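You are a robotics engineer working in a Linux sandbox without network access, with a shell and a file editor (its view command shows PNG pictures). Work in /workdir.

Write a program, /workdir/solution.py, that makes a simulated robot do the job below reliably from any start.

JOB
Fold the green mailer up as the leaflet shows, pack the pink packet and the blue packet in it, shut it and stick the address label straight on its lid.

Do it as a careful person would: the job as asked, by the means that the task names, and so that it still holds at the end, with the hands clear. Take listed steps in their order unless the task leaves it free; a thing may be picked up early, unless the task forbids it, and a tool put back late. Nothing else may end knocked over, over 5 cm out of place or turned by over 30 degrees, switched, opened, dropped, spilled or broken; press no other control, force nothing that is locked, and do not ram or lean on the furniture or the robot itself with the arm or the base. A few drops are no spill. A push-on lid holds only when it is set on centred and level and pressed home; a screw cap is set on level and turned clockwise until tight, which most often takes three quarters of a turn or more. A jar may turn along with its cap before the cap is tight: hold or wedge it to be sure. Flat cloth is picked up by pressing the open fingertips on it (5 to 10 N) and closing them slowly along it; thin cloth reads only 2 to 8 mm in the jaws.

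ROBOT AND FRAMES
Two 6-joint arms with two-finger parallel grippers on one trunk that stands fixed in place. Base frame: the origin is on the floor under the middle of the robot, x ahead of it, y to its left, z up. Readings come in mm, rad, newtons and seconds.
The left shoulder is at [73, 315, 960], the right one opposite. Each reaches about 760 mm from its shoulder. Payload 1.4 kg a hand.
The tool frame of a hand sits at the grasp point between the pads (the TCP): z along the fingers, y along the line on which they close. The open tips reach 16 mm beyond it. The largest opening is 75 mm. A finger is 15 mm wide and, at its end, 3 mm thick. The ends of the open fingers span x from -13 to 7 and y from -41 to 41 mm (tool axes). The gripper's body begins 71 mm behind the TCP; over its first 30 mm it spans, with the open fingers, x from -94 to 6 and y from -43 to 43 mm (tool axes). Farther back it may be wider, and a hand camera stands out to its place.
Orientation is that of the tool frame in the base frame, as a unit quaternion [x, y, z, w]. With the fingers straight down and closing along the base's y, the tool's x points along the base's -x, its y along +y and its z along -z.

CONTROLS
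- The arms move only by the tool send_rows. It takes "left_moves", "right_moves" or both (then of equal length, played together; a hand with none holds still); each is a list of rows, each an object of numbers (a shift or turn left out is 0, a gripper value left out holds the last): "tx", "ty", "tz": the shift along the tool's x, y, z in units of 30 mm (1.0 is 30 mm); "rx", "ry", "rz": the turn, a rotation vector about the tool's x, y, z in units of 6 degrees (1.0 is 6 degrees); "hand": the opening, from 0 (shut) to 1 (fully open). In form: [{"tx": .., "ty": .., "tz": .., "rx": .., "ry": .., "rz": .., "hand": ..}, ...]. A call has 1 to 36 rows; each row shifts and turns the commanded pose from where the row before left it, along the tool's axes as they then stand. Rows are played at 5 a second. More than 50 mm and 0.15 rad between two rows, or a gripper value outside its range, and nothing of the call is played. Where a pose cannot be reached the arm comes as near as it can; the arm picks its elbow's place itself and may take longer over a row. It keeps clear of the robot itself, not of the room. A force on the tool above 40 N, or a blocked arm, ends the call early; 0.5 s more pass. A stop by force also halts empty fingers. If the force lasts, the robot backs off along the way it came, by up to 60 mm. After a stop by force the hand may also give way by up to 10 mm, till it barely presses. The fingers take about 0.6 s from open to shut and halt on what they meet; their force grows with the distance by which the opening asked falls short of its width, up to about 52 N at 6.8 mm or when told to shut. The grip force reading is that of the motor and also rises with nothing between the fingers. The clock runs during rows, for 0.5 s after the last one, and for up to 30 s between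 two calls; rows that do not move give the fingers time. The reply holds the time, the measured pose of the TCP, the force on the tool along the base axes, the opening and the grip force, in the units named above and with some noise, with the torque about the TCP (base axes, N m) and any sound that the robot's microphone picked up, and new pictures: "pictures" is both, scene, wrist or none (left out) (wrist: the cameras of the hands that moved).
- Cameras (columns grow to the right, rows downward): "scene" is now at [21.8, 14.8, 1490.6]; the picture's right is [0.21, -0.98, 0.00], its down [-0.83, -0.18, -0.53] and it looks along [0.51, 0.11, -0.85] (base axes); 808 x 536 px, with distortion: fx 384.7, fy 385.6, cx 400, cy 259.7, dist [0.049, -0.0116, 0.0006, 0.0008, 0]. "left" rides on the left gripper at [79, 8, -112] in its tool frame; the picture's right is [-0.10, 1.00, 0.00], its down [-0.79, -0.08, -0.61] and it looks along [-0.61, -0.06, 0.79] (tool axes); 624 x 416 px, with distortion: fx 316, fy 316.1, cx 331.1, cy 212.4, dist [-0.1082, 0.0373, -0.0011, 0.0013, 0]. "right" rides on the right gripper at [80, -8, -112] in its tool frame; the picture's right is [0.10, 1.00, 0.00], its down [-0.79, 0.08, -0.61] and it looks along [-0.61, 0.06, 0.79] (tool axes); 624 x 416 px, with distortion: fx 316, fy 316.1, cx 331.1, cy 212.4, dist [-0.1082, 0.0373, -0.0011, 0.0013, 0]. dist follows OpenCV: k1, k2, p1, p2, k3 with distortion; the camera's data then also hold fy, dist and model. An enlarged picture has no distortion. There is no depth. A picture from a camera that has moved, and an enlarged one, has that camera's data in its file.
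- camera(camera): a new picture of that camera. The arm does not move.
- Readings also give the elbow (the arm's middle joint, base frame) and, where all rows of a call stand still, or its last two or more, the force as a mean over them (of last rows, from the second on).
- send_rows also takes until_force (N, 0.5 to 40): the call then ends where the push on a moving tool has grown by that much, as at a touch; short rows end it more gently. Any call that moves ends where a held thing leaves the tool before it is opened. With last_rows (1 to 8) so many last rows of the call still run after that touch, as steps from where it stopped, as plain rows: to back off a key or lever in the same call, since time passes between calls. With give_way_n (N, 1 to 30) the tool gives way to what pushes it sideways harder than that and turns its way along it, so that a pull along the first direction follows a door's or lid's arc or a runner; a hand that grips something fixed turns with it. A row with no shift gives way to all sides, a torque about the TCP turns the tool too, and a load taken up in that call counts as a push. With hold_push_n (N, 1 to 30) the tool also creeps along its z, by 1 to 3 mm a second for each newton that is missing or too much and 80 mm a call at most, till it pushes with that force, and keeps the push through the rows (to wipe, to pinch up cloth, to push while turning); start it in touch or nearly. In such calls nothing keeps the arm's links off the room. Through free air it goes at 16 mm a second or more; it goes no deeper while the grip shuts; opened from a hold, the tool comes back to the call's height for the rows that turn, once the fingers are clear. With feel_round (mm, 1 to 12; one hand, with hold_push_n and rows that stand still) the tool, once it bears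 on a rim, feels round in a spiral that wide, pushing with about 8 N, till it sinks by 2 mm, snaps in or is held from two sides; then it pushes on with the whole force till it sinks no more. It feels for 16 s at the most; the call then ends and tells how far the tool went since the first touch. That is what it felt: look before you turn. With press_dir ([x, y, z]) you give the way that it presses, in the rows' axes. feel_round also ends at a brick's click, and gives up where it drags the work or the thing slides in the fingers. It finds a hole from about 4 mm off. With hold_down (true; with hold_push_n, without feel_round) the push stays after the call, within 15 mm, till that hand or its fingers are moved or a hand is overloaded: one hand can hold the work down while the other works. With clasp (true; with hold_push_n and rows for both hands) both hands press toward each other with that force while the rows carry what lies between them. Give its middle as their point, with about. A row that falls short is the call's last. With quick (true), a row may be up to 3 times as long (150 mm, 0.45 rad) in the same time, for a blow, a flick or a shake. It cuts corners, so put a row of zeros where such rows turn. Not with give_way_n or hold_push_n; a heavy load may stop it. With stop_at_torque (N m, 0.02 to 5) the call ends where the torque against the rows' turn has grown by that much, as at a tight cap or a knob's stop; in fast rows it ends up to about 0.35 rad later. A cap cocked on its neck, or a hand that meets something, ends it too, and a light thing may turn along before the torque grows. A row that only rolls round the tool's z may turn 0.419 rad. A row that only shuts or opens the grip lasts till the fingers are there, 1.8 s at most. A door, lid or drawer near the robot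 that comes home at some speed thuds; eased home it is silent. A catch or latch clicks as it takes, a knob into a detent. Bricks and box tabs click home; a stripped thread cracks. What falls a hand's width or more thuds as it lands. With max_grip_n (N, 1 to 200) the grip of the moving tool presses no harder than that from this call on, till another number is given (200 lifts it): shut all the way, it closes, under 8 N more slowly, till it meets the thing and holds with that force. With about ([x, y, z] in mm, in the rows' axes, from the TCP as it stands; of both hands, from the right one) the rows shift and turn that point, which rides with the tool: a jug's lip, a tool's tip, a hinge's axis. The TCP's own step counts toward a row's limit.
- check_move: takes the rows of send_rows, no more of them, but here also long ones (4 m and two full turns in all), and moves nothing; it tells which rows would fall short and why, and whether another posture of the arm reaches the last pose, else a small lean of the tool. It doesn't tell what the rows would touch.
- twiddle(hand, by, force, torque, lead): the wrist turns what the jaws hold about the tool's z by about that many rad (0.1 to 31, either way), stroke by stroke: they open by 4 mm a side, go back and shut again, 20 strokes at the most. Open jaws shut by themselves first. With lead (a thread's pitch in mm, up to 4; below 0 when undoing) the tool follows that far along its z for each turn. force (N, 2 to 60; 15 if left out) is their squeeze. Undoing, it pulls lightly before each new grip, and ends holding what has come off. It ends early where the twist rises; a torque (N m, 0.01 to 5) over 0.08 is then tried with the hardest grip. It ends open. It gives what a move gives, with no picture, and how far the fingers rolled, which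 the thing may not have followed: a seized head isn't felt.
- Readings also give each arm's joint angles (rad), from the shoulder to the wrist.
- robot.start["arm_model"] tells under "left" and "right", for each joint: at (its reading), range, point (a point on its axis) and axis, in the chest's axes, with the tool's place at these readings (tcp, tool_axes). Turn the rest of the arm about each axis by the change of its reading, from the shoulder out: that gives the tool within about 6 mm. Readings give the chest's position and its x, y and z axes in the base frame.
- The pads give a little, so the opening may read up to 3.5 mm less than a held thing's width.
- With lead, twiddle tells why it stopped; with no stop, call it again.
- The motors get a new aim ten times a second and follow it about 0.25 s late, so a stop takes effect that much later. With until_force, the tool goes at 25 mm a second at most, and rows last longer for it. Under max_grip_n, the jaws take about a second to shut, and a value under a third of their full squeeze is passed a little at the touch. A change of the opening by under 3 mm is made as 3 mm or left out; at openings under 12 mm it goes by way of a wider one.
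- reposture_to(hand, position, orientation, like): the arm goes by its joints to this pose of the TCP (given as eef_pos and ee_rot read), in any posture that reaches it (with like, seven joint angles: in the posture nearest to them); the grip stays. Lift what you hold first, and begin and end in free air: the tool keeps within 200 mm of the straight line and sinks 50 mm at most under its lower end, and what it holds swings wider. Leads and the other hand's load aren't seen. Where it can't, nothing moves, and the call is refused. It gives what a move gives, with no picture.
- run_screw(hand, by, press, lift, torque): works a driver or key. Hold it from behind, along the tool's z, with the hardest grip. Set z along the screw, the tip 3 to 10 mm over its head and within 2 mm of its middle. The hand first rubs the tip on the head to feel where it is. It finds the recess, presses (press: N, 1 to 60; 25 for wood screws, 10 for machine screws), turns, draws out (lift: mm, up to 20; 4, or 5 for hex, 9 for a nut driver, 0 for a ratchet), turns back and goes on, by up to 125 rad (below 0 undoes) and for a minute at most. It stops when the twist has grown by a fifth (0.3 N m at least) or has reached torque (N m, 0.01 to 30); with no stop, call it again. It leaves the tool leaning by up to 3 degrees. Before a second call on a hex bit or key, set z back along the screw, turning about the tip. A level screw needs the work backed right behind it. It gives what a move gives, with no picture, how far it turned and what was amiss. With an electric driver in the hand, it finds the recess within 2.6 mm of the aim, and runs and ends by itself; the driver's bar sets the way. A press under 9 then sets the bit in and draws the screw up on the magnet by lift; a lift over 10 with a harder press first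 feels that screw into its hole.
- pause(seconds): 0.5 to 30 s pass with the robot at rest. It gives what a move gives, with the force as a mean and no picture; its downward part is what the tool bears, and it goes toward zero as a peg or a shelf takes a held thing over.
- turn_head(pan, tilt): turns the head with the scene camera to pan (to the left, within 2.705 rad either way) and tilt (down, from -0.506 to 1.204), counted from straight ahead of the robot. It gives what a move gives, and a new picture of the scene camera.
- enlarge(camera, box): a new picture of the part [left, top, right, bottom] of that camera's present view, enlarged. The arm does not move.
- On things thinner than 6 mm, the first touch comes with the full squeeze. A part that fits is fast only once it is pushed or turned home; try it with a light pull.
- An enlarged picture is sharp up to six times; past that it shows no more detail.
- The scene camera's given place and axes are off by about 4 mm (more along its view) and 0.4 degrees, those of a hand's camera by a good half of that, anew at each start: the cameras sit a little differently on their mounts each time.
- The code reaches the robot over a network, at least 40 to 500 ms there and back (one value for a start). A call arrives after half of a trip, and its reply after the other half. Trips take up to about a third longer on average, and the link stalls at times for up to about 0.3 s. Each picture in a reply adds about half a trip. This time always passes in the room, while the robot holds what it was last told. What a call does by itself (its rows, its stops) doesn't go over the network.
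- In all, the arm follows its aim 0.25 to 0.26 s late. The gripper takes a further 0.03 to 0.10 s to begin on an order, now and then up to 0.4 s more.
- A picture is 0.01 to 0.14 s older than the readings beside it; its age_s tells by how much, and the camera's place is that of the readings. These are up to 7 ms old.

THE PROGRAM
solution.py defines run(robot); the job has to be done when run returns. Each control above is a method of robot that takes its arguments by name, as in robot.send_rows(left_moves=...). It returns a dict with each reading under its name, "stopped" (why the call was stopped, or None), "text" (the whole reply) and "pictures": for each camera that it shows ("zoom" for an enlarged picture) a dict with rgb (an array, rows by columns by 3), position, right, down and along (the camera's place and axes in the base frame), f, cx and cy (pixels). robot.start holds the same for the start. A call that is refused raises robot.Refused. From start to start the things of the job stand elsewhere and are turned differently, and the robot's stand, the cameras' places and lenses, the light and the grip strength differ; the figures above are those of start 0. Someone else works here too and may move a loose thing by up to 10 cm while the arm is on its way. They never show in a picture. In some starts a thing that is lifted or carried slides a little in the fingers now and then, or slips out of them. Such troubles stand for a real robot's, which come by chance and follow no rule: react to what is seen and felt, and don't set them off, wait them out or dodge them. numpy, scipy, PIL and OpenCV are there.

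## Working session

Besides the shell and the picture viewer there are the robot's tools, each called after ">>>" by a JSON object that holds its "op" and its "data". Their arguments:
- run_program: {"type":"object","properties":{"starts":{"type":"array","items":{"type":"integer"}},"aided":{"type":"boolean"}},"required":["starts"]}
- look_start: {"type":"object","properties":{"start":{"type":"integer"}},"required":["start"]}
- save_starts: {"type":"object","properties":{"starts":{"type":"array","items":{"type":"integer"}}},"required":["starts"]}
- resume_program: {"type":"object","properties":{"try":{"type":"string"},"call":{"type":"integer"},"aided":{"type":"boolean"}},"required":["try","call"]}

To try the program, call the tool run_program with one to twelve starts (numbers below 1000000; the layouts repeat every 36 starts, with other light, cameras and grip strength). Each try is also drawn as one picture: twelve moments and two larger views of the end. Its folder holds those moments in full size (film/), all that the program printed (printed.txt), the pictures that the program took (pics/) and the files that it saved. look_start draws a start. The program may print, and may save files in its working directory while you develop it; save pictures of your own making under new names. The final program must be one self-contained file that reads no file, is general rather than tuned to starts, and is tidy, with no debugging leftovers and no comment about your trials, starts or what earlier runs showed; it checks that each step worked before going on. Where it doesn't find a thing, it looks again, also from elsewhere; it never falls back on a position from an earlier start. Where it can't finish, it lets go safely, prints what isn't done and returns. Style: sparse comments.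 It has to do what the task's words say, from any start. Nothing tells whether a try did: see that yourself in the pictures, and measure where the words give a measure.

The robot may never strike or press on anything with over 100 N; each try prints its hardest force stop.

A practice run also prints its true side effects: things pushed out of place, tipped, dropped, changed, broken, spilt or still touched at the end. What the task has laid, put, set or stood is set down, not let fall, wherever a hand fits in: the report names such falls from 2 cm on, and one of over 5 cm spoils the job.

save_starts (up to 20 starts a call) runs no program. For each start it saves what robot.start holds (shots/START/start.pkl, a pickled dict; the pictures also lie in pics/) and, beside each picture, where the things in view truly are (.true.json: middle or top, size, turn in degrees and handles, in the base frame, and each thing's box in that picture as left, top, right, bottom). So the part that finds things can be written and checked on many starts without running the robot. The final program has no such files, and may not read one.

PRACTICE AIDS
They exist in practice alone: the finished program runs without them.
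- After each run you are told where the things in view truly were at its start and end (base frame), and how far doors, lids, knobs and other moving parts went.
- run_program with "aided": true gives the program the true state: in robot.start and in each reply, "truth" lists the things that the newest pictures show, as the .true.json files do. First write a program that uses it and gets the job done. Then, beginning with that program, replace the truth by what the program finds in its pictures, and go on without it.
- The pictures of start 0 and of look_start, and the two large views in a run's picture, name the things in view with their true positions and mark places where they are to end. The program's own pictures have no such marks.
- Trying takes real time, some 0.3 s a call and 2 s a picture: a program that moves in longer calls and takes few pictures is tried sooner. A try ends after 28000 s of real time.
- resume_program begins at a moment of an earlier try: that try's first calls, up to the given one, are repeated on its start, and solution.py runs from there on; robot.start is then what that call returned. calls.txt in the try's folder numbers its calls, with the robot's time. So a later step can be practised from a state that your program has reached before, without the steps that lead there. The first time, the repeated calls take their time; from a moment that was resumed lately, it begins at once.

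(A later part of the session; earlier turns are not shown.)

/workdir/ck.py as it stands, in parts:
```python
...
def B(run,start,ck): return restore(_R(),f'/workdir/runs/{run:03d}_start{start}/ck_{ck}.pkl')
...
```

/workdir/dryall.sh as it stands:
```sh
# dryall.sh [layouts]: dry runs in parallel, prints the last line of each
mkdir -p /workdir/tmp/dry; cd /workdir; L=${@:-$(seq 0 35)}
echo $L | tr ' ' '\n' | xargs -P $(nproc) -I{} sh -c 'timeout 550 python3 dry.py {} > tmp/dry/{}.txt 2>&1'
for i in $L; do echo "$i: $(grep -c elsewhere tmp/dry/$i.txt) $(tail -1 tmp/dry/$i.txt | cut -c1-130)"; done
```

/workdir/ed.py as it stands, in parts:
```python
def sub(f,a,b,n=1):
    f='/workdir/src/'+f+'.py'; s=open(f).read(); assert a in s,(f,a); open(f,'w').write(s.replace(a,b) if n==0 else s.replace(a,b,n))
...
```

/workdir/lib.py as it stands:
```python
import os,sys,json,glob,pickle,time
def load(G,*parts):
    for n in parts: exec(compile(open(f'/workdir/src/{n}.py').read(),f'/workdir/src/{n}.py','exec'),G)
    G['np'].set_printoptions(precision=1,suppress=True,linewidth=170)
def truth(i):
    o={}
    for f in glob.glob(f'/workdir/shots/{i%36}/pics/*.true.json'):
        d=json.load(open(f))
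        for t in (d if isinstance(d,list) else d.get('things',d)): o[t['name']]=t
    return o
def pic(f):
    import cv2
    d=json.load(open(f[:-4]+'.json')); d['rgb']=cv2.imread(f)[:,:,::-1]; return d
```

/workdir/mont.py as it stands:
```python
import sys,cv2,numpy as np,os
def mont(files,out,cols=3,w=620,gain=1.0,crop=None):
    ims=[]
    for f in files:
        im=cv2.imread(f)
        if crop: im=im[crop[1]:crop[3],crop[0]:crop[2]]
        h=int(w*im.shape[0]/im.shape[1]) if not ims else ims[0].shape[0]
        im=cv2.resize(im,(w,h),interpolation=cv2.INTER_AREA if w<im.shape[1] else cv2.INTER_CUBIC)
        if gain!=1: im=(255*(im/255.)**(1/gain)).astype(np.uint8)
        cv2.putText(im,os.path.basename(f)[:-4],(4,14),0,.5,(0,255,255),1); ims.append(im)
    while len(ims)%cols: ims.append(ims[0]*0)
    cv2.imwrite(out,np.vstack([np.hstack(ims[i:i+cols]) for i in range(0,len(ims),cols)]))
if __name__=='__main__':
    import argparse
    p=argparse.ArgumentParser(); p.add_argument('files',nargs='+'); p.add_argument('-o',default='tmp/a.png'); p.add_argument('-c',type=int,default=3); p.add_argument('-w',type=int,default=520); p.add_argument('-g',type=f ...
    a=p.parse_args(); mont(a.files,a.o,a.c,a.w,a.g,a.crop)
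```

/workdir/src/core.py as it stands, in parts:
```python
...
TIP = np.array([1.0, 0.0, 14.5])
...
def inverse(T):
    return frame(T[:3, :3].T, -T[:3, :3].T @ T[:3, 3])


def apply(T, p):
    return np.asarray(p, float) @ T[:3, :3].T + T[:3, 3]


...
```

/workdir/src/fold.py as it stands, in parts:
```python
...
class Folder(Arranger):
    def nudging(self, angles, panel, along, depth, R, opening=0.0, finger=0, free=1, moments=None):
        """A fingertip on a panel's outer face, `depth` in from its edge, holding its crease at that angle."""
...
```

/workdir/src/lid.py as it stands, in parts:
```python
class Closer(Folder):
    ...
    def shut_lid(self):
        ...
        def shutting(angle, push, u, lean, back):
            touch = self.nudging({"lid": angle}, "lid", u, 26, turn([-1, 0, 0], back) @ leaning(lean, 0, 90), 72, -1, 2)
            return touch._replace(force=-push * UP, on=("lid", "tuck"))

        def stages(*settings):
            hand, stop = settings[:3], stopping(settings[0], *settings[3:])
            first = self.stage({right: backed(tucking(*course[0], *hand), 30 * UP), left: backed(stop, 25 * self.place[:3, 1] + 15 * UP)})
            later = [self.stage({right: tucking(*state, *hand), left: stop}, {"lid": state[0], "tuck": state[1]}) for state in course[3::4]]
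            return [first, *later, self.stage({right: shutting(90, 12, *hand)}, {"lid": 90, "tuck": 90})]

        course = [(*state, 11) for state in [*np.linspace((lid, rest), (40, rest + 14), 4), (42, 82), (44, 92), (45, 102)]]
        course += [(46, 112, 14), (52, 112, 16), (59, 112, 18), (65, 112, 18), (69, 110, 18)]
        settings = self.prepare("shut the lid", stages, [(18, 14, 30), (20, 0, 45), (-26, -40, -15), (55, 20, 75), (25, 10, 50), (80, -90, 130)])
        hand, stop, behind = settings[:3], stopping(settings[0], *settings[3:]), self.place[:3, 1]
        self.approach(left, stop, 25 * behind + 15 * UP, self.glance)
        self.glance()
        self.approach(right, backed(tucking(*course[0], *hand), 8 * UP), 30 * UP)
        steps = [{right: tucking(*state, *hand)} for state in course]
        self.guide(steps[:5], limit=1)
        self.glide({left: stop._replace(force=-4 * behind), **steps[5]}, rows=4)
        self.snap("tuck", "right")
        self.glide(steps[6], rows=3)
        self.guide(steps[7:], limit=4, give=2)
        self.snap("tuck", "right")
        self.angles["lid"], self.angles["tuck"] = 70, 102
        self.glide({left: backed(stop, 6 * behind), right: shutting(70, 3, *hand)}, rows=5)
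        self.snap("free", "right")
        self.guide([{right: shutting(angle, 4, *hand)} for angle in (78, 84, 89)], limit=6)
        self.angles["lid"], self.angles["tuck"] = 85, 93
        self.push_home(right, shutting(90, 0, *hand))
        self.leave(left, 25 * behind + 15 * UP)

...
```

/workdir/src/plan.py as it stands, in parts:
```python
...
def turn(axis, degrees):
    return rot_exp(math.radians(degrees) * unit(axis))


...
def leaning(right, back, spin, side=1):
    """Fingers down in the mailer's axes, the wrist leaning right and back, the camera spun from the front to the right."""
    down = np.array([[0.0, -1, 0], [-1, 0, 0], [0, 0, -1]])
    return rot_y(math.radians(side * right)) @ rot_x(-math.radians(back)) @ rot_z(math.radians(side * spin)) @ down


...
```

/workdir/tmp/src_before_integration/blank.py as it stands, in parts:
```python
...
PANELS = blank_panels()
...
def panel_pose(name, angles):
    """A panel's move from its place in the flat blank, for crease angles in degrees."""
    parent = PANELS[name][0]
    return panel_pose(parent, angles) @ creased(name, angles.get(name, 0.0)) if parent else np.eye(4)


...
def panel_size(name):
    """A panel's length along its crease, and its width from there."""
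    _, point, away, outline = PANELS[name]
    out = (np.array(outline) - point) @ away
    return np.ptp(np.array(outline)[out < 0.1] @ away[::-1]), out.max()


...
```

```bash
cd /workdir && cat src/fold.py
```

```text
def rested(place, angles):
    return shifted(place, UP * (TABLE + CARD / 2 - apply(place, card_points(tuple(angles.items())))[:, 2].min()))


def side_wall(side):
    return ("base", *((part, side) for part in ("outer", "top", "inner", "front ear", "back ear")))


PIN = [(20, -10, 45), (35, 15, 55), (0, -40, 30), (90, -20, 130)]
# The three crease angles of a side wall; the hand's lean and opening; its push on the card and toward the box.
ROLL = [(40, 0, 0, 55, 0, 0.8, 0), (58, 2, 1, 55, 0, 1.3, 0), (76, 3, 2, 55, 0, 1.5, 0), (90, 6, 5, 55, 0, 2.2, 0),
        (91, 8, 7, 55, 70, 2.3, 0), (92, 18, 15, 50, 70, 3.2, 0), (89, 30, 25, 45, 70, 3.4, -0.5), (85, 42, 35, 40, 70, 3.6, -0.3),
        (83, 54, 45, 34, 68, 3.8, 0), (83, 63, 55, 26, 60, 4.0, 1), (84, 70, 65, 18, 50, 4.0, 2.5), (86, 76, 72, 10, 38, 4.0, 3.5)]


class Folder(Arranger):
    def nudging(self, angles, panel, along, depth, R, opening=0.0, finger=0, free=1, moments=None):
        """A fingertip on a panel's outer face, `depth` in from its edge, holding its crease at that angle."""
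        angles = {**self.angles, **angles}
        _, crease, away, _ = PANELS[panel]
        T = panel_pose(panel, angles)
        out, normal = T[:3, :2] @ away, T[:3, 2]
        edge = apply(T, [*(crease + np.multiply(away, panel_size(panel)[1]) + along * np.abs(away[::-1])), 0])
        flanks = np.concatenate([(FINGER[4:8] * [1, s, 1] - TIP) @ R.T for s in ([finger] if finger else [1, -1])])
        ride = np.clip(np.arctan2(flanks @ normal, flanks @ out).max(), 0, 1.2) if R[:, 2] @ out < 0 else 0
        corner = 5.5 * abs(R[:, 0] @ normal) + (1.2 if finger else 2.5) * abs(R[:, 1] @ normal)
        tip = edge - depth * (math.cos(ride) * out + math.sin(ride) * normal) - corner * normal
        contact = edge if ride else tip
        moments = {panel: crease_moment(panel, angles[panel], self.angles[panel]), **(moments or {})}
        levers = np.array([cross(axis, contact - point) for point, axis in (crease_line(name, angles) for name in moments)])
        force = np.linalg.solve(levers.T @ levers + 60 * np.eye(3), levers.T @ list(moments.values()))
        at, turned = TIP + [0, finger * (opening / 2 + 1.2), 0], self.place[:3, :3]
        axes = np.array([normal, out, cross(normal, out)]) @ turned.T
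        return Touch(self.place @ posed(R, tip, at), opening, turned @ force, at, (), axes, free, depth + 10)

    def pinning(self, side, u, right, back, spin):
        pose = self.place @ posed(leaning(right, back, spin, side), [side * u, 0, CARD + 2])
        return {self.hand(side): Touch(pose, force=-20 * UP, near=25)}

    def lift_front(self):
        """With one fingertip pressed on the base and the other against the front wall's edge, tip the hand till the crease gives."""
        def spanning(tilt, finger, v, height, push, side, u, lean):
            at = TIP + [0, side * finger * 36.5, 0]
            pose = self.place @ posed(turn([-1, 0, 0], tilt) @ leaning(lean, 0, 90, side), [side * u, v, height + 5 * abs(sin(lean))], at)
            return {self.hand(side): Touch(pose, 72, -push * UP, at, ("base", "front"))}

        states = (-6, 1, -131, 44, 0), (-2.5, -1, -45, 3, 23), (29, -1, -45, 3, 23)
        way = self.prepare("lift the front wall", lambda *s: [self.stage(spanning(*state, *s)) for state in states],
                           [(45, 28, 65), (0, -10, 30)], ways=[(1,), (-1,)])
        arm = self.hand(way[0])
        self.approach(arm, spanning(-6, 1, -131, 4, 0, *way)[arm], 40 * UP, self.glance)
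        self.glide(spanning(-6, 1, -130, 0, 0.5, *way), spanning(-6, 1, -118, 0.5, 0, *way), step=2)
        self.settle(arm, tries=1)
        self.snap("nudged", arm.name)
        level = spanning(*states[1], *way)[arm]
        self.glide({arm: backed(level, NONE)}, {arm: level._replace(at=0.83 * level.at + 0.17 * TIP)}, rows=4)
        self.hold(arm, 3, 0, max_grip_n=14)
        self.snap("shut", arm.name)
        if arm.opening < 55:
            raise Failed("the finger missed the front wall's edge")
        with suppress(Failed):
            self.glide(*[{arm: spanning(tilt, *states[2][1:], *way)[arm]._replace(opening=0)} for tilt in range(2, 30, 3)])
        self.snap("tipped", arm.name)
        self.hold(arm, 2, 1)
        self.glide(spanning(24, -1, -45, 6, 0, *way), spanning(10, -1, -52, 55, 0, *way), rows=3, max_grip_n=200)
        self.angles["front"] = 10

    def raise_front(self):
        left, right = self.arms

        def pushed(angle, u, entry, lean, back, *pin):
            lean, depth = np.interp(angle, [22, 80], [entry, lean]), np.interp(angle, [3, 16, 35, 60], [0, 8, 8, 15])
            touch = self.nudging({"front": angle}, "front", u, depth - 6 * abs(sin(lean)) * (angle < 20), leaning(lean, back, 90), 32, 1)
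            held = Touch(self.place @ posed(leaning(*pin, -1), [-18, 32, CARD + 2]), force=-20 * UP, near=25)
            return self.stage({right: touch, left: held}, {"front": angle})

        rest = self.angles["front"]
        settings = self.prepare("raise the front wall", lambda *s: [pushed(a, *s) for a in (rest, 90, 158)],
                                [(35, 20, 55), (0, -15, 25), (25, 0, 45), (-30, -45, -25)] + PIN[1:])
        first = pushed(rest, *settings).hands
        self.press({left: first[left]})
        self.glance()
        first = pushed(rest, *settings).hands
        self.approach(right, backed(first[right], -10 * self.place[:3, 1]), 45 * UP)
        self.glide({right: first[right]}, step=4)
        self.guide([{right: pushed(a, *settings).hands[right]} for a in (*range(22, 143, 12), 150, 158) if a > rest], optional=2)
        self.snap("front", "right")
        self.robot.pause(seconds=18)
        self.angles.update({"front": 93, ("front ear", 1): -22, ("front ear", -1): -22})
        free = backed(pushed(85, *settings).hands[right], NONE)
        self.glide({right: pushed(128, *settings).hands[right]}, {right: free}, {right: backed(free, -45 * free.pose[:3, 2])}, rows=3)
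        self.leave(left, 80 * UP)

    def raise_back(self):
        """Break the back crease by lifting the base, take the lid while it hangs in the air, and pull the back wall over by it."""
        left, right = self.arms
        broken = 30.0

        def lifting(angle, u, slant, *pin):
            place, angles = self.place @ tipped([0, 59, CARD / 2], [-1, 0, 0], angle), {"back": angle, "front": min(self.angles["front"], 104 - angle)}
            grip = self.front_grip(place, angles, u, slant)
            force = place[:3, 2] * (crease_moment("back", angle, 0) / 118 + 0.2)
            held = Touch(self.place @ posed(leaning(*pin, -1), [-45, 76, CARD + 2]), force=-14 * UP, near=25)
            return self.stage({right: grip._replace(force=force, axes=place[:3, [2, 1, 0]].T, free=1), left: held}, angles, place)

        def both(place, angles, u, slant, v, skew, loaded=False):
            angles = {**self.angles, **angles}
            lid = place @ panel_pose("lid", angles) @ gripping(-60, v, -skew)
            crease = apply(inverse(lid) @ place, crease_line("lid", angles)[0] + [u, 0, 0])
            wall = (place @ panel_pose("back", angles))[:3, [2, 1, 0]].T
            bend, unbend = crease_moment("back", angles["back"], broken), crease_moment("lid", angles["lid"], 0)
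            pushes = [(bend - unbend) / 63, min(-bend / 118 - 0.5, (bend - unbend) / 63 * cos(angles["back"]))]
            force = np.linalg.lstsq([wall[0], place[:3, 2]], pushes, rcond=None)[0] * loaded
            counter = -force * [1, 1, angles["back"] < 80] - loaded * UP * (angles["back"] >= 80)
            return self.stage({left: Touch(lid, 0, force, crease, ("lid", ("wing", -1)), wall, 1),
                               right: self.front_grip(place, angles, u, slant)._replace(force=counter, axes=place[:3, [1, 0, 2]].T, free=1)},
                              angles, place)

        def taking(tilt, roll, yaw, pull, sag, *grips):
            R = turn(UP, yaw) @ turn([0, 1, 0], roll) @ turn([-1, 0, 0], tilt + 0.8 * roll + broken)
            angles = {**self.angles, "front": 85 - sag, "back": broken}
            return both(rested(self.place @ posed(R, [0, -59 - pull, 0], [0, -59, 0]), angles), angles, *grips)

        def bending(angle, *grips):
            return both(self.place, {"front": np.interp(angle, [95, 157], [82, 66]), "back": angle, "lid": np.interp(angle, [95, 157], [0, -50])}, *grips, loaded=True)

        def lowering(share, take, *grips):
            angles = {**self.angles, "front": 82, "back": 80}
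            angles = {name: angle + share * (angles[name] - angle) for name, angle in take.angles.items()}
            return both(rested(blend(take.place, self.place, share), angles), angles, *grips, loaded=True)

        def stages(*settings):
            take, grips = taking(*settings), settings[5:]
            wide = take.hands[left]._replace(opening=WIDEST)
            eased = both(self.place, {"back": 92, "lid": -22}, *grips)
            out = backed(eased.hands[left], -85 * eased.hands[left].pose[:3, 2], opening=WIDEST)
            return [take._replace(hands={**take.hands, left: t}) for t in (wide, backed(wide, -85 * take.place[:3, 0]))] + [
                lowering(0.35, take, *grips), lowering(0.7, take, *grips), bending(110, *grips), bending(157, *grips), eased._replace(hands={left: out})]

        settings = self.prepare("raise the back wall", stages, [
            (5, -5, 30), (15, 0, 35), (0, -40, 40), (0, -60, 100), (15, 0, 30), (10, -30, 50), (25, -10, 45), (180, 160, 205), (20, -10, 40)])
        grips = settings[5:]
        pin = self.plan("break the back crease", lambda *s: [lifting(a, *grips[:2], *s) for a in (0, 58)], [(40, 15, 60), (0, -30, 40), (60, -30, 130)])
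        flat = lifting(0, *grips[:2], *pin).hands
        self.grasp(right, flat[right], -60 * flat[right].pose[:3, 2], check=self.glance)
        self.press({left: flat[left]})
        self.guide([{right: lifting(a, *grips[:2], *pin).hands[right]} for a in (8, 18, 28, 38, 48, 58)], limit=3)
        self.snap("broken")
        self.glide(*[{right: backed(lifting(a, *grips[:2], *pin).hands[right], NONE)} for a in (48, 39, broken)])
        target, rests, eased, take = self.place, self.angles, lifting(broken, *grips[:2], *pin), taking(*settings)
        try:
            self.place, self.angles = eased.place, eased.angles
            self.leave(left, -90 * flat[left].pose[:3, 2])
            self.rest(left)
            self.glide({right: take.hands[right]._replace(force=0.4 * UP)})
            self.settle(right, tries=1)
            self.place, self.angles = take.place, take.angles
            self.snap("lifted")
            self.grasp(left, take.hands[left], -85 * take.place[:3, 0], WIDEST)
        except Failed:
            self.withdraw(left)
            self.glide({right: backed(flat[right], NONE)}, step=8)
            raise
        finally:
            self.place, self.angles = target, rests
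        self.glide(*[lowering(share, take, *grips).hands for share in np.linspace(0.1, 1, 10)])
        self.snap("down")
        self.guide([bending(angle, *grips).hands for angle in (90, 104, 118, 130, 140, 149, 157)], give=10, optional=2)
        self.snap("bent")
        self.robot.pause(seconds=18)
        self.angles.update({"back": 92, "lid": -22, ("back ear", 1): -22, ("back ear", -1): -22})
        rest = both(target, {}, *grips).hands
        self.glide(rest, rows=8)
        self.leave(left, -85 * rest[left].pose[:3, 2], WIDEST)
        self.leave(right, 65 * UP, 30)

    def fold_ear(self, wall, side):
        arm, ear, way = self.hand(side), (wall + " ear", side), 1 if wall == "back" else -1
        start = self.angles[ear]

        def touch(angle, right, back, spin, swing):
            R = turn(UP, -side * way * swing * (1 - angle / 145)) @ leaning(right, back, spin, side)
            push = self.nudging({ear: angle, wall: upright(angle)}, ear, way * 81, 17, R)
            return push._replace(force=0.85 * push.force - UP * np.interp(angle, [60, 110], [0, 1.2]))

        def upright(angle):
            return np.interp(angle, [0, 60], [self.angles[wall], 90])

        def stages(*settings):
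            first, holder = touch(start, *settings[:4]), self.pinning(-side, *settings[4:])
            return [self.stage({arm: backed(first, 30 * first.axes[1] - 10 * first.axes[0]), **holder})] + [
                self.stage({arm: touch(a, *settings[:4]), **holder}, {ear: a, wall: upright(a)}) for a in (start, 40, 90, 145)]

        leans = [(45, 25, 72), (-10, -35, 35), (-40, -100, 130), (0, -30, 30)]
        others = [(*lean, *(liked for liked, _, _ in PIN)) for lean in ((50, 0, -80, 0), (65, 0, 20, 0))]
        lean, pin = np.split(np.array(self.prepare("fold an ear", stages, leans + PIN, others)), 2)
        self.press(self.pinning(-side, *pin))
        self.glance()
        first = touch(start, *lean)
        self.approach(arm, backed(first, -10 * first.axes[0]), 30 * first.axes[1])
        self.guide([{arm: touch(angle, *lean)} for angle in np.linspace(start, 145, 11)[1:]], limit=3)
        self.robot.pause(seconds=6)
        self.snap("ear", arm.name)
        self.angles[ear] = 82
        last = touch(62, *lean)
        self.glide(*[{arm: touch(angle, *lean)} for angle in (125, 105, 85)], {arm: backed(last, NONE)},
                   {arm: backed(last, -30 * last.pose[:3, 2])})
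        self.rest(arm)
        self.leave(self.hand(-side), 70 * UP)

    def rock(self, side):
        """Bend a side flap up by tipping the box onto it."""
        arm = self.hand(side)

        def rocked(angle, u, slant, wall=self.angles["front"]):
            place = self.place @ tipped([side * 88.5, 0, CARD / 2], [0, side, 0], angle)
            grip = self.front_grip(place, {"front": wall}, u, slant, side)
            edge = apply(inverse(grip.pose) @ self.place, [side * 135, -50, 0])
            return self.stage({arm: grip._replace(force=-UP * min(4.5, angle / 4), at=edge)}, {("outer", side): angle}, place)

        most, *grip = self.prepare("tip the box", lambda most, *grip: [rocked(a, *grip) for a in (0, most / 2, most)],
                                   [(64, 50, 66), (0, -45, 45), (-10, -35, 25)])
        level, angles = rocked(0, *grip).hands[arm], np.linspace(0, most, 7)
        self.grasp(arm, level, -60 * level.pose[:3, 2], 30, self.glance)
        self.glide(*[rocked(angle, *grip).hands for angle in angles[1:]])
        self.snap("rocked")
        self.robot.pause(seconds=4)
        self.glide(*[{arm: backed(rocked(angle, *grip).hands[arm], NONE)} for angle in angles[-2::-1]], rocked(0, *grip, 92).hands)
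        self.angles["outer", side] = sprung_back(most)
        self.leave(arm, 65 * UP, 30)

    def roll_side(self, side):
        """Raise a side flap and roll it over the ears; one that is curled already is first stood up by the outer finger."""
        arm = self.hand(side)
        outer, top, inner = (("outer", side), ("top", side), ("inner", side))
        curled = self.angles[top] + self.angles[inner] > 55

        def rolled(wall, strip, fold, lean, opening, push, inward, v, back, *pin):
            angles, R = {outer: wall, top: strip, inner: fold}, leaning(lean, back, 0, side)
            if push is None:
                touch = self.nudging(angles, outer, v, 25, R, opening, -side)
            else:
                touch = self.nudging(angles, inner, v, 22, R, opening, side, 1 + (strip > 25))
                touch = touch._replace(force=push * touch.axes[0] - inward * side * self.place[:3, 0])
            return self.stage({arm: touch._replace(on=(outer, top, inner)), **self.pinning(-side, *pin)}, angles)

        def stages(*settings):
            first, *later = (rolled(*course[i], *settings) for i in (0, len(course) // 3, -5, -3, -1))
            holder, (v, back) = self.pinning(-side, *settings[2:]), settings[:2]
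            locking = [self.squeezing(side, v, back, 22, 4), backed(self.seating(side, 0), 12 * UP, force=-28 * UP)]
            return [self.stage({arm: touch, **holder}) for touch in (backed(first.hands[arm], away - 8 * first.hands[arm].axes[0]), *locking)] + later

        start, away = [self.angles[part] for part in (outer, top, inner)], 32 * side * self.place[:3, 0]
        if curled:
            course = [(wall, *start[1:], 55, 72, None, 0) for wall in np.linspace(min(start[0], 70), 88, 5)] + ROLL[8:]
        else:
            course = [(*start, 55, 0, 0, 0)] + [(state[0], *np.maximum(state[1:3], start[1:]), *state[3:]) for state in ROLL if state[0] > min(start[0] + 5, 80)]
        settings = self.prepare("roll a side wall", stages, [(19, 12, 25), (-25, -45, -5)] + PIN)
        self.press(self.pinning(-side, *settings[2:]))
        self.glance()
        steps = [{arm: rolled(*state, *settings).hands[arm]} for state in course]
        self.approach(arm, backed(steps[0][arm], -8 * steps[0][arm].axes[0]), away)
        upright = 5 if curled else -7
        self.guide(steps[1:upright], limit=1)
        self.snap("up", arm.name)
        self.guide(steps[upright:-3], limit=3)
        self.snap("over", arm.name)
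        self.guide(steps[-3:], limit=3)
        self.snap("rolled", arm.name)
        self.lock_side(side, *settings[:2])
        self.angles.update({outer: 90, top: 90, inner: 90, ("front ear", side): 90, ("back ear", side): 90})
        if self.locked(-side):
            self.angles.update(front=90, back=90)
        self.rest(arm)
        self.leave(self.hand(-side), 70 * UP)

    def locked(self, side):
        return self.angles["inner", side] == 90

    def squeezing(self, side, v, back, lean, lift):
        pose = self.place @ posed(leaning(lean, back, 0, side), [side * 90, v, 26], TIP - [0, side * 4.5, 0])
        return Touch(pose, 0, lift * UP, on=side_wall(side))

    def seating(self, side, push, opening=0):
        return Touch(self.place @ posed(leaning(0, -49, 0, side), [side * 85.5, -44, 67], PALM), opening, -push * UP, PALM, side_wall(side))

    def lock_side(self, side, v, back):
        """Squeeze the rolled flap into a double wall, ease its tabs over the floor, and press them home with the palm."""
        arm, level = self.hand(side), self.squeezing(side, v, back, 0, -1)
        self.clicks = 0
        self.glide({arm: level}, rows=6)
        for lean in (16, 22, 28):
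            self.glide({arm: self.squeezing(side, v, back, lean, 4)}, {arm: level}, rows=5)
            if arm.opening < 11:
                break
        self.snap("squeezed", arm.name)
        if not 6 < arm.opening < 12:
            raise Failed("a side wall does not close")
        self.hold(arm, 3, 0, max_grip_n=9)
        self.glide({arm: self.seating(side, 10)}, rows=8)
        for push in (18, 23, 27, 30):
            self.glide({arm: self.seating(side, push)}, rows=3)
            self.noted("seat", push, arm.miss(PALM), arm.force)
            if self.clicks > 1:
                break
        self.snap("clicked", arm.name)
        self.glide({arm: self.seating(side, 22, 14)}, {arm: self.seating(side, 22, 20)}, {arm: self.seating(side, 0, 20)}, rows=3)
        self.glide({arm: backed(self.seating(side, 0, 20), 75 * UP)}, max_grip_n=200)
        if not self.clicks:
            raise Failed("the tabs of a side wall did not click")
```

```bash
cd /workdir && python3 mont.py runs/089_start12/s01[2678]*.jpg runs/089_start12/s019*.jpg runs/089_start12/s02[1567]*.jpg -c 3 -w 1700; cat tmp/dry_a.txt
```

```text
(no output)
```

View /workdir/tmp/a.png

```text
read_image /workdir/tmp/a.png failed: ret.returncode=1, ret.stderr=b'convert: the picture is 5100x3399 pixels; each side may be at most 4096\n'
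```

```bash
cd /workdir && python3 mont.py runs/089_start12/s01[2678]*.jpg runs/089_start12/s019*.jpg runs/089_start12/s02[1567]*.jpg -c 3 -w 560; cat tmp/dry_a.txt
```

```text
(no output)
```

View /workdir/tmp/a.png

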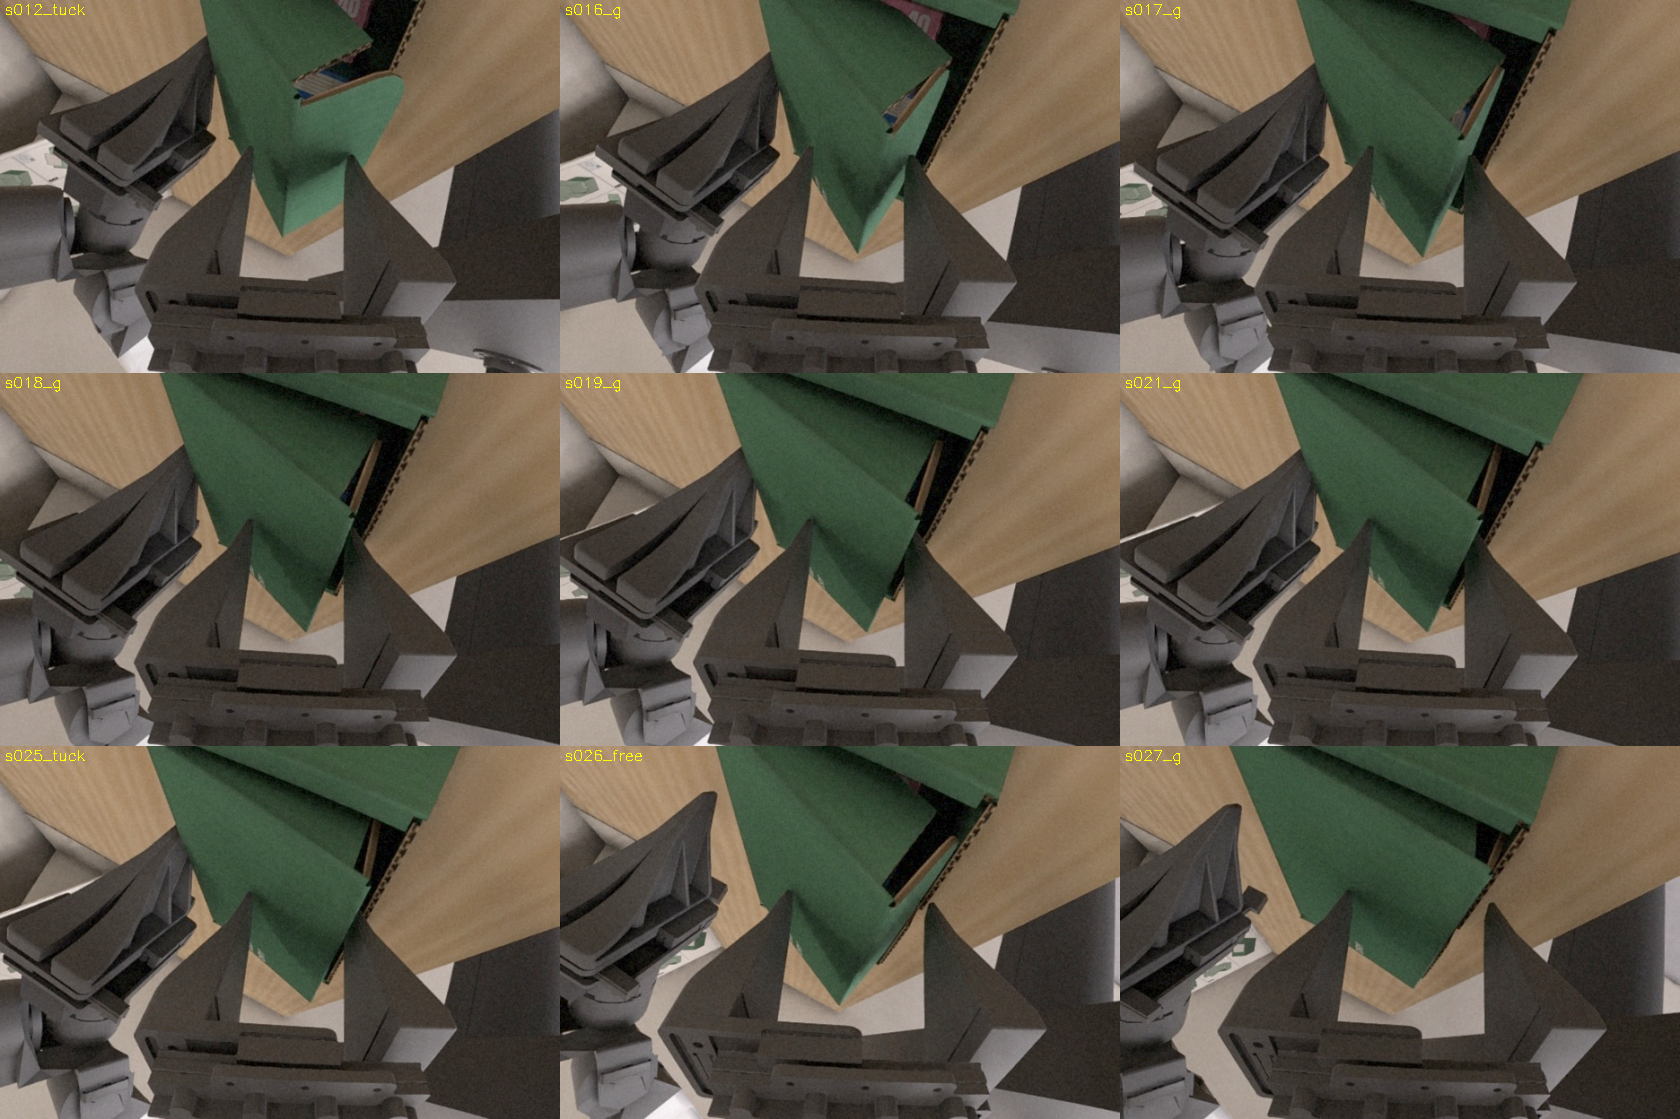

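```bash
cd /workdir && cat ck.py | head -30; cat src/blank.py; cat > tmp/t4.py <<'E'
exec(open('/workdir/ck.py').read())
b=B(89,12,20); b.place=np.eye(4)
for hand in ((16,27,-23),(18,20,-26),(18,20,-38),(18,20,-15)):
  u,lean,back=hand
  for st in ((46,112,14),(59,112,18),(65,112,18),(69,110,18)):
    t=b.nudging({"lid":st[0],"tuck":st[1]},"tuck",u,st[2],turn([-1,0,0],back)@leaning(lean,0,90),50,1,2)
    up=apply(t.pose,TIP-[0,26.2,0]); lo=apply(t.pose,t.at)
    print(hand,st,'upper in lid',apply(inverse(panel_pose('lid',{**b.angles,'lid':st[0]})),up),'lower',lo)
print(PANELS['lid'],panel_size('lid'))
E
python3 tmp/t4.py; cat tmp/dry_a.txt
```

```text
"""exec-able: B(run,start,ck) gives the worker of a checkpoint"""
import sys,os; sys.path.insert(0,'/workdir')
os.environ['OMP_NUM_THREADS']=os.environ['OPENBLAS_NUM_THREADS']='1'
from lib import load,truth,pic
load(globals(),*'core blank shape plan sight mover survey pack arrange fold lid label main dev3'.split())
log=print; UNTIL=None; LIMIT=1e9
class _R: start=None; Refused=Exception
def B(run,start,ck): return restore(_R(),f'/workdir/runs/{run:03d}_start{start}/ck_{ck}.pkl')
def zoom_of(run,start,snap):
    """the program's picture that a snap was drawn on"""
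    import glob
    d=f'/workdir/runs/{run:03d}_start{start}'; s=cv2.imread(glob.glob(f'{d}/s{snap:03d}_*')[0]); best=None
    from PIL import Image
    for f in sorted(glob.glob(d+'/pics/*.png')):
        if Image.open(f).size==s.shape[1::-1]:
            e=np.abs(cv2.GaussianBlur(cv2.imread(f),(0,0),.7)[::3,::3].astype(int)-s[::3,::3]).mean()
            if best is None or e<best[0]: best=e,f
    return pic(best[1])
def overlay(v,place,angles,k=1):
    im=cv2.resize(np.nan_to_num(v.rgb)[:,:,::-1].astype(np.uint8),None,fx=k,fy=k); P,N,_=contour(v.eye,place,angles); o,px=v.edges(P,N,7)
    for p,ok in zip(v.project(P),np.abs(o)<4.3*px): cv2.circle(im,tuple(int(round((c+.5)*k-.5)) for c in p),1,(255,255,0) if ok else (0,0,255),-1)
    q=v.project(P)*k; a,b=np.maximum(q.min(0)-25,0).astype(int),(q.max(0)+25).astype(int); return im[a[1]:b[1],a[0]:b[0]]
def side_by_side(*ims):
    h=max(i.shape[0] for i in ims); cv2.imwrite('/workdir/tmp/a.png',np.hstack([np.pad(i,((0,h-i.shape[0]),(0,4),(0,0))) for i in ims]))
def hand_pic(b,arm,run,start,snap):
    """a hand's picture as a View; sets the arm's joints from it"""
    p=zoom_of(run,start,snap); s=pickle.load(open(f'/workdir/shots/{start%36}/start.pkl','rb')); n=arm.name
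    cam=inverse(frame(Rotation.from_quat(s[n+'_ee_rot']).as_matrix(),s[n+'_eef_pos']))@View(s['pictures'][n],np.eye(4)).pose
    arm.read=View(p,np.eye(4)).pose@inverse(cam); arm.q=arm.aim=arm.joints_for(arm.read); arm.lead=np.zeros(6)
    return View(p,arm.pose@arm.mount@inverse(arm.read))
def mirrored(points):
    return [(-u, v) for u, v in points][::-1]


def symmetric(points):
    return points + mirrored(points)


def blank_panels():
    """Panels by name: parent, a point on the crease, the direction away from it, and the outline."""
    ear = [(85.4, 62.7), (136, 62.7), (139.5, 65.6), (139.5, 104.3), (115.3, 118), (85.4, 120.5)]
    panels = {
        "base": (None, (0, 0), (0, 0), symmetric([(88.5, -59), (88.5, 59)])),
        "front": ("base", (0, -59), (0, -1),
                  symmetric([(5.2, -113.1), (9.1, -117), (10.5, -122.2), (85.4, -122.2), (85.4, -59)])),
        "back": ("base", (0, 59), (0, 1), symmetric([(85.4, 59), (85.4, 122)])),
        "lid": ("back", (0, 122), (0, 1), symmetric([(77.3, 122), (77.3, 236.4)])),
        "tuck": ("lid", (0, 236.4), (0, 1),
                 symmetric([(72, 236.4), (72, 271.5), (70.2, 279.8), (65.8, 286.9), (59, 291.8), (50.5, 293.4)])),
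    }
    right = {
        "front ear": ("front", 85.4, [(u, -v) for u, v in ear][::-1]),
        "back ear": ("back", 85.4, ear),
        "wing": ("lid", 77.3, [(77.3, 124), (93.7, 130.8), (104, 138.4), (117, 152.8), (130.7, 173.5),
                               (130.7, 211.6), (77.3, 229.6)]),
        "outer": ("base", 88.5, [(88.5, -60.1), (151.3, -60.1), (151.3, 60.1), (88.5, 60.1)]),
        "top": ("outer", 151.3, [(151.3, -56.1), (158, -56.1), (158, 56.1), (151.3, 56.1)]),
        "inner": ("top", 158, [(158, -56), (219.1, -53), (219.1, 53), (158, 56)]),
    }
    for s in (1, -1):
        for name, (parent, u, outline) in right.items():
            parent = (parent, s) if parent in right else parent
            panels[name, s] = (parent, (s * u, 0), (s, 0), outline if s > 0 else mirrored(outline))
    return panels


PANELS = blank_panels()
CARD = 3.0


@lru_cache(4096)
def creased(name, angle):
    _, point, away, _ = PANELS[name]
    return nudge(np.array([0, 0, 0, away[1], -away[0], 0]) * math.radians(angle), np.array([*point, CARD / 2]))


def panel_pose(name, angles):
    """A panel's move from its place in the flat blank, for crease angles in degrees."""
    parent = PANELS[name][0]
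    return panel_pose(parent, angles) @ creased(name, angles.get(name, 0.0)) if parent else np.eye(4)


def folded(angles):
    return {name: panel_pose(name, angles) for name in PANELS}


def crease_line(name, angles):
    """A point on a crease, and the axis about which it folds."""
    _, point, away, _ = PANELS[name]
    T = panel_pose(name, angles)
    return apply(T, [*point, CARD / 2]), T[:3, :3] @ [away[1], -away[0], 0]


@lru_cache(None)
def panel_size(name):
    """A panel's length along its crease, and its width from there."""
    _, point, away, outline = PANELS[name]
    out = (np.array(outline) - point) @ away
    return np.ptp(np.array(outline)[out < 0.1] @ away[::-1]), out.max()


def crease_moment(name, angle, rest):
    """The moment (N mm) that holds a crease at this angle."""
    spring = max(12.0, 0.44 * abs(angle) + 5, 0.8 * abs(rest) + 9)
    ears = np.interp(angle, [135, 143], [0, 250]) if name in ("front", "back") else 0
    return ears + 1.35 * panel_size(name)[0] * min(1.0, max(-1.0 if rest < 10 else -0.2, (angle - rest) / spring))


def sprung_back(angle):
    return math.copysign(max(0.0, 0.56 * abs(angle) - 5), angle)
(16, 27, -23) (46, 112, 14) upper in lid [ 16.  203.6  -5.3] lower [ 16.  -43.2 105.6]
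(16, 27, -23) (59, 112, 18) upper in lid [ 16.  194.6  -3.3] lower [ 16.  -49.   85.5]
(16, 27, -23) (65, 112, 18) upper in lid [ 16.  190.1   0.1] lower [ 16.  -50.4  74.1]
(16, 27, -23) (69, 110, 18) upper in lid [ 16.  188.8   3. ] lower [ 16.  -52.1  66.6]
(18, 20, -26) (46, 112, 14) upper in lid [ 18.  205.8  -6.5] lower [ 18.  -42.8 105.5]
(18, 20, -26) (59, 112, 18) upper in lid [ 18.  196.6  -5. ] lower [ 18.  -48.7  85.5]
(18, 20, -26) (65, 112, 18) upper in lid [ 18.  192.   -1.8] lower [ 18.  -50.2  74.1]
(18, 20, -26) (69, 110, 18) upper in lid [ 18.  190.5   1. ] lower [ 18.  -51.9  66.6]
(18, 20, -38) (46, 112, 14) upper in lid [ 18.  216.5  -9.1] lower [ 18.  -42.9 105.5]
(18, 20, -38) (59, 112, 18) upper in lid [ 18.  206.4  -9.9] lower [ 18.  -48.8  85.5]
(18, 20, -38) (65, 112, 18) upper in lid [ 18.  201.4  -7.7] lower [ 18.  -50.4  74.1]
(18, 20, -38) (69, 110, 18) upper in lid [ 18.  199.5  -5.5] lower [ 18.  -52.1  66.6]
(18, 20, -15) (46, 112, 14) upper in lid [ 18.  196.6  -2.2] lower [ 18.  -42.7 105.4]
(18, 20, -15) (59, 112, 18) upper in lid [ 18.  188.5   1.2] lower [ 18.  -48.5  85.4]
(18, 20, -15) (65, 112, 18) upper in lid [ 18.  184.6   5.2] lower [ 18.  -49.9  74.1]
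(18, 20, -15) (69, 110, 18) upper in lid [ 18.  183.6   8.4] lower [ 18.  -51.7  66.6]
('back', (0, 122), (0, 1), [(77.3, 122), (77.3, 236.4), (-77.3, 236.4), (-77.3, 122)]) (np.float64(154.6), np.float64(114.4))
```

```bash
cd /workdir && cat ed.py && python3 - <<'E'
exec(open('/workdir/ed.py').read())
sub('lid','"lid", u, 26, turn','"lid", u, 62 + 0.7 * back, turn')
sub('lid','(59, 112, 18), (65, 112, 18), (69, 110, 18)]','(58, 112, 18), (63, 112, 18), (66, 112, 18)]')
sub('lid','right: shutting(70, 3, *hand)}','right: shutting(72, 4, *hand)}')
E
cat tmp/dry_a.txt; cat src/pack.py src/label.py
```

```text
def sub(f,a,b,n=1):
    f='/workdir/src/'+f+'.py'; s=open(f).read(); assert a in s,(f,a); open(f,'w').write(s.replace(a,b) if n==0 else s.replace(a,b,n))
def cut(f,a,b,new=''):
    f='/workdir/src/'+f+'.py'; s=open(f).read(); i=s.index(a); j=s.index(b,i) if b else len(s); open(f,'w').write(s[:i]+new+s[j:])
FINGERTIP = [(0, -90, 90), (0, -20, 25), (0, -20, 20)]


def fingertip(arm, point, yaw=0.0, pitch=0.0, roll=0.0):
    """Shut fingers on a point, with the wrist right above it as far as the arm reaches."""
    out = point - arm.shoulder
    R = attitude(math.degrees(math.atan2(out[1], out[0])), pitch + np.interp(math.hypot(*out[:2]), [430, 650], [10, 50]), roll)
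    return Touch(posed(R @ turn(UP, yaw), point), near=25)


def packet_grip(pose, pitch, opening=0.0):
    return Touch(pose @ posed(attitude(0, pitch), [6 * sin(pitch), 0, 5 * abs(sin(pitch)) - 4]), opening, on=("base", ("inner", -1), ("outer", -1)))


class Carrier(Surveyor):
    """Carries the packets."""

    def rake(self, colour):
        """Draw a packet that can't be gripped where it lies toward the open, with a fingertip on its far half."""
        start = self.loose[colour]
        arm = self.hand(-start[1, 3])
        goal = self.place[:2, 3] if self.in_box(start) else [400, arm.side * max(260, 240 + arm.side * self.place[1, 3])]
        way, length = unit([*goal - start[:2, 3], 0]), min(70, math.dist(goal, start[:2, 3]))
        top = apply(start, [22 * np.sign(-way @ start[:3, 0]), 0, 9])
        ends = top, top + length * way
        self.furnish(colour)
        lean = self.plan(f"reach the {colour} packet", lambda *s: [self.stage({arm: fingertip(arm, point, *s)}) for point in ends], FINGERTIP)
        self.furnish()
        first, last = (fingertip(arm, point, *lean)._replace(force=pull * way - 4 * UP) for point, pull in zip(ends, (0, 2)))
        self.press({arm: first})
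        self.glide({arm: last}, step=6)
        self.leave(arm, 40 * UP)
        self.rest(arm)

    def carry(self, colour, course, ranges, plan):
        """Take the packet low over the table and through the poses that course(*settings) gives, and set it down at the last."""
        start = self.find(colour)
        lift = 80 if self.in_box(start) else 26

        def touches(side, taken, laid, pitch, *settings):
            first = start @ frame(turn(UP, taken))
            poses = [first, shifted(first, lift * UP)] + [T @ frame(turn(UP, laid)) for T in course(*settings)]
            grips = [packet_grip(T, pitch, 52) for T in poses]
            ends = [grips[0]._replace(opening=68), grips[-1]._replace(opening=57)]
            return [backed(ends[0], -45 * ends[0].pose[:3, 2]), ends[0], *grips[1:], ends[1], backed(ends[1], -75 * ends[1].pose[:3, 2])]

        def stages(side, *settings):
            return [self.stage({self.hand(side): touch}) for touch in touches(side, *settings)]

        def twist(way):
            side, taken, laid = way
            middle = [liked for liked, _, _ in ranges]
            return sum(abs(self.hand(side).solve(t.pose)[5]) for t in touches(*way, 0, *middle)[1::3]) + 3 * (side * start[1, 3] > 0)

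        self.furnish(colour)
        ways = sorted(((side, taken, laid) for side in (-1, 1) for taken in (0, 180) for laid in (0, 180)), key=twist)[:3]
        try:
            settings = plan(f"carry the {colour} packet", stages, [(15, -35, 50)] + ranges, ways=ways)
        except NoRoom:
            self.rake(colour)
            raise
        arm, (above, around, *held, opened, clear) = self.hand(settings[0]), touches(*settings)
        self.furnish()
        self.rest(self.hand(arm.side))
        self.travel(arm, above)
        self.settle(arm, tries=2)
        view = self.hand_view(arm)
        seen, score = match(view, packet_clues(colour), start, range(-30, 31, 3), 40, 2)
        self.noted("hover", colour, view, seen, score)
        if score < 0.25 or gap(seen, start)[0] > 14:
            raise Failed(f"the {colour} packet was moved")
        self.glide({arm: around}, step=8)
        self.hold(arm, 1, 0, max_grip_n=6)
        for i, touch in enumerate(held):
            if not 12 < arm.opening < 56:
                raise Failed(f"the {colour} packet is not in the fingers")
            try:
                self.glide({arm: touch._replace(opening=0)}, step=7 if touch is held[-1] else 15)
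                if len(held) - i in (2, 3):
                    self.settle(arm, tries=3)
            except Failed:
                self.glide(*[{arm: passed._replace(opening=0)} for passed in [around, *held[:i]][::-1]], step=10)
                raise
        kept = arm.opening > 12
        self.snap("set", arm.name)
        self.noted("set", arm.miss())
        self.hold(arm, 2, opened.opening / WIDEST)
        self.glide({arm: clear}, step=10, max_grip_n=200)
        self.loose[colour] = course(*settings[4:])[-1]
        self.furnish()
        self.rest()
        self.find(colour)
        if not kept:
            raise Failed(f"the {colour} packet slipped from the fingers")

    def in_box(self, pose, width=88):
        return self.angles["inner", 1] > 80 and (np.abs(apply(inverse(self.place) @ pose, PACKET)[:, :2]) < [width, 66]).all()
LABEL_SPOT = np.array([18.0, 1.5, 64.0])
LAYING = [(24, 23, 50), *PIN[1:]]


def label_grip(label, dip, camera, slant, droop=0.0):
    """Fingers on the label's near corner, bending it up by `dip`; the rest of it slopes by `droop`."""
    near = tipped([0, 46, 0], [-1, 0, 0], droop) @ tipped([0, -15, 0], [-1, 0, 0], dip - droop)
    return Touch(label @ near @ shifted(gripping(-33 * camera, -32, 90 - camera * slant, camera), -CARD / 2 * UP))


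class Labeller(Closer):
    label_hold = None
    label_laid = label_rubbed = False

    def rubbing(self, u, v, *lean):
        return Touch(self.place @ posed(leaning(*lean, -1), LABEL_SPOT + [u, v, 2]), force=-7 * UP, near=25)

    def laying(self, camera, slant, dip, *pin):
        laid = label_grip(self.place @ frame(None, LABEL_SPOT), dip, camera, slant)._replace(on=("lid", "tuck", "front"))
        return [self.stage({self.right: backed(laid, d, opening=12), self.left: self.rubbing(0, 5, *pin)})
                for d in (NONE, -35 * self.place[:3, 1] + 15 * UP)] + [self.stage({self.right: backed(laid, 90 * UP)})]

    def take_label(self):
        """Pinch the label's free corner, roll it off its backing and lift it."""
        right, label = self.right, self.find("label")

        def stages(camera, slant, dip, *lay):
            around = label_grip(label, dip, camera, slant)._replace(opening=18 + dip)
            return [self.stage({right: backed(around, d)}) for d in (NONE, -25 * label[:3, 1], 60 * UP)] + self.laying(camera, slant, *lay)

        def still_there():
            seen = self.label_at(label)
            if seen is None or gap(seen, label)[0] > 8:
                raise Failed("the label was moved")

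        self.furnish("label")
        camera, slant, dip, *_ = self.prepare("stick the label on", stages, [(30, -30, 55), (8, 6, 50), *LAYING], ways=[(-1,), (1,)])
        self.furnish()
        taken = label_grip(label, dip, camera, slant)
        self.approach(right, backed(taken, NONE, opening=14 + dip), -25 * label[:3, 1], still_there)
        self.snap("around", "right")
        for roll in (16, 22, 30):
            rolled = carried(taken, label @ tipped([-camera * 17, 0, 0], [0, camera, 0], roll) @ inverse(label))
            self.glide({right: taken}, {right: rolled}, {right: backed(rolled, 16 * UP + 3 * camera * label[:3, 0])}, rows=5, max_grip_n=200)
            self.settle(right, tries=2)
            self.snap("peeled", "right")
            self.noted("peel", right.miss(), right.force)
            if right.miss()[2] < 8:
                break
        else:
            self.glide({right: taken})
            self.leave(right, -40 * label[:3, 1], 14 + dip)
            raise Failed("the label does not come off the feeder")
        self.glide({right: backed(rolled, 55 * UP + 10 * camera * label[:3, 0])}, step=6)
        self.glide({right: label_grip(shifted(label, 90 * UP), dip, camera, slant, dip)})
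        self.label_hold = camera, slant

    def lay_label(self):
        """Set the label's far edge on the lid, lower the rest, and hold it down while the fingers come away."""
        left, right = self.arms
        dip, *pin = self.plan("lay the label", partial(self.laying, *self.label_hold), LAYING)

        def over(height, droop=dip):
            return {right: label_grip(self.place @ frame(None, LABEL_SPOT + height * UP), dip, *self.label_hold, droop)}

        self.travel(right, over(60)[right], 60)
        if self.label_at(self.loose["label"]) is not None:
            self.label_hold = None
            raise Failed("the label stayed on the feeder")
        self.glance()
        self.glide(over(20))
        self.settle(right)
        self.snap("over")
        self.glide(*[over(0, droop) for droop in np.linspace(dip, 1, 7)], step=3)
        self.settle(right)
        self.snap("laid")
        self.press({left: self.rubbing(0, 5, *pin)})
        self.label_laid = True
        del self.loose["label"]
        self.leave(right, -35 * self.place[:3, 1] + 15 * UP, 12)
        self.snap("freed")
        self.rest(right)
        self.leave(left, 30 * UP)

    def label_at(self, guess):
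        view, clues = self.view_round(guess[None, :3, 3], 100), label_clues(self.wood)[:1]
        pose, score = match(view, clues, guess, np.arange(-20, 20, 0.5), 24, 1.5)
        self.noted("find", "label at", view, pose, score)
        return pose if score > 0.5 else None

    def rub_label(self):
        spot = self.place @ frame(None, LABEL_SPOT)
        label = self.label_at(spot)
        if label is None:
            raise Failed("the label is not on the lid")
        off = inverse(spot) @ label
        dabs = apply(off, [(u, v, 0) for u in (-33, 0, 33) for v in (-31, 0, 31)])[:, :2]
        lean = self.prepare("rub the label down", lambda *s: [self.stage({self.left: self.rubbing(*dab, *s)}) for dab in dabs[::2]], PIN[1:])
        touches = [self.rubbing(*dab, *lean) for dab in dabs]
        self.travel(self.left, backed(touches[0], 30 * UP))
        self.glide(*[{self.left: t} for dab in touches for t in (backed(dab, 10 * UP), backed(dab, NONE), dab, dab, backed(dab, 10 * UP))], rows=2)
        self.label_rubbed = True
        self.noted("label", off[:3, 3], heading(off))
        if abs(heading(off)) > 5:
            print(f"The label is {abs(heading(off)):.0f} degrees askew.")
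```

```bash
cd /workdir && cat tmp/dry_a.txt; ps aux | grep dry.py | head -3; time sh dryall.sh 26 27 28 29
```

```text
agent    13003  0.0  0.0   3660  2408 ?        S    07:23   0:00 xargs -P 2 -I{} sh -c timeout 550 python3 dry.py {} > tmp/dry/{}.txt 2>&1
agent    13008  0.0  0.1   5260  4212 ?        S    07:23   0:00 sh -c timeout 550 python3 dry.py 24 > tmp/dry/24.txt 2>&1
agent    13009  0.0  0.1   5260  4216 ?        S    07:23   0:00 sh -c timeout 550 python3 dry.py 25 > tmp/dry/25.txt 2>&1
26: 2 DONE 1090 s cpu 54
27: 0 STOPPED the blank does not slide into place lay_out:137 arrange:131
28: 4 DONE 1091 s cpu 89
29: 2 DONE 1103 s cpu 55
real	2m14.248s
user	3m34.633s
sys	0m0.327s
```

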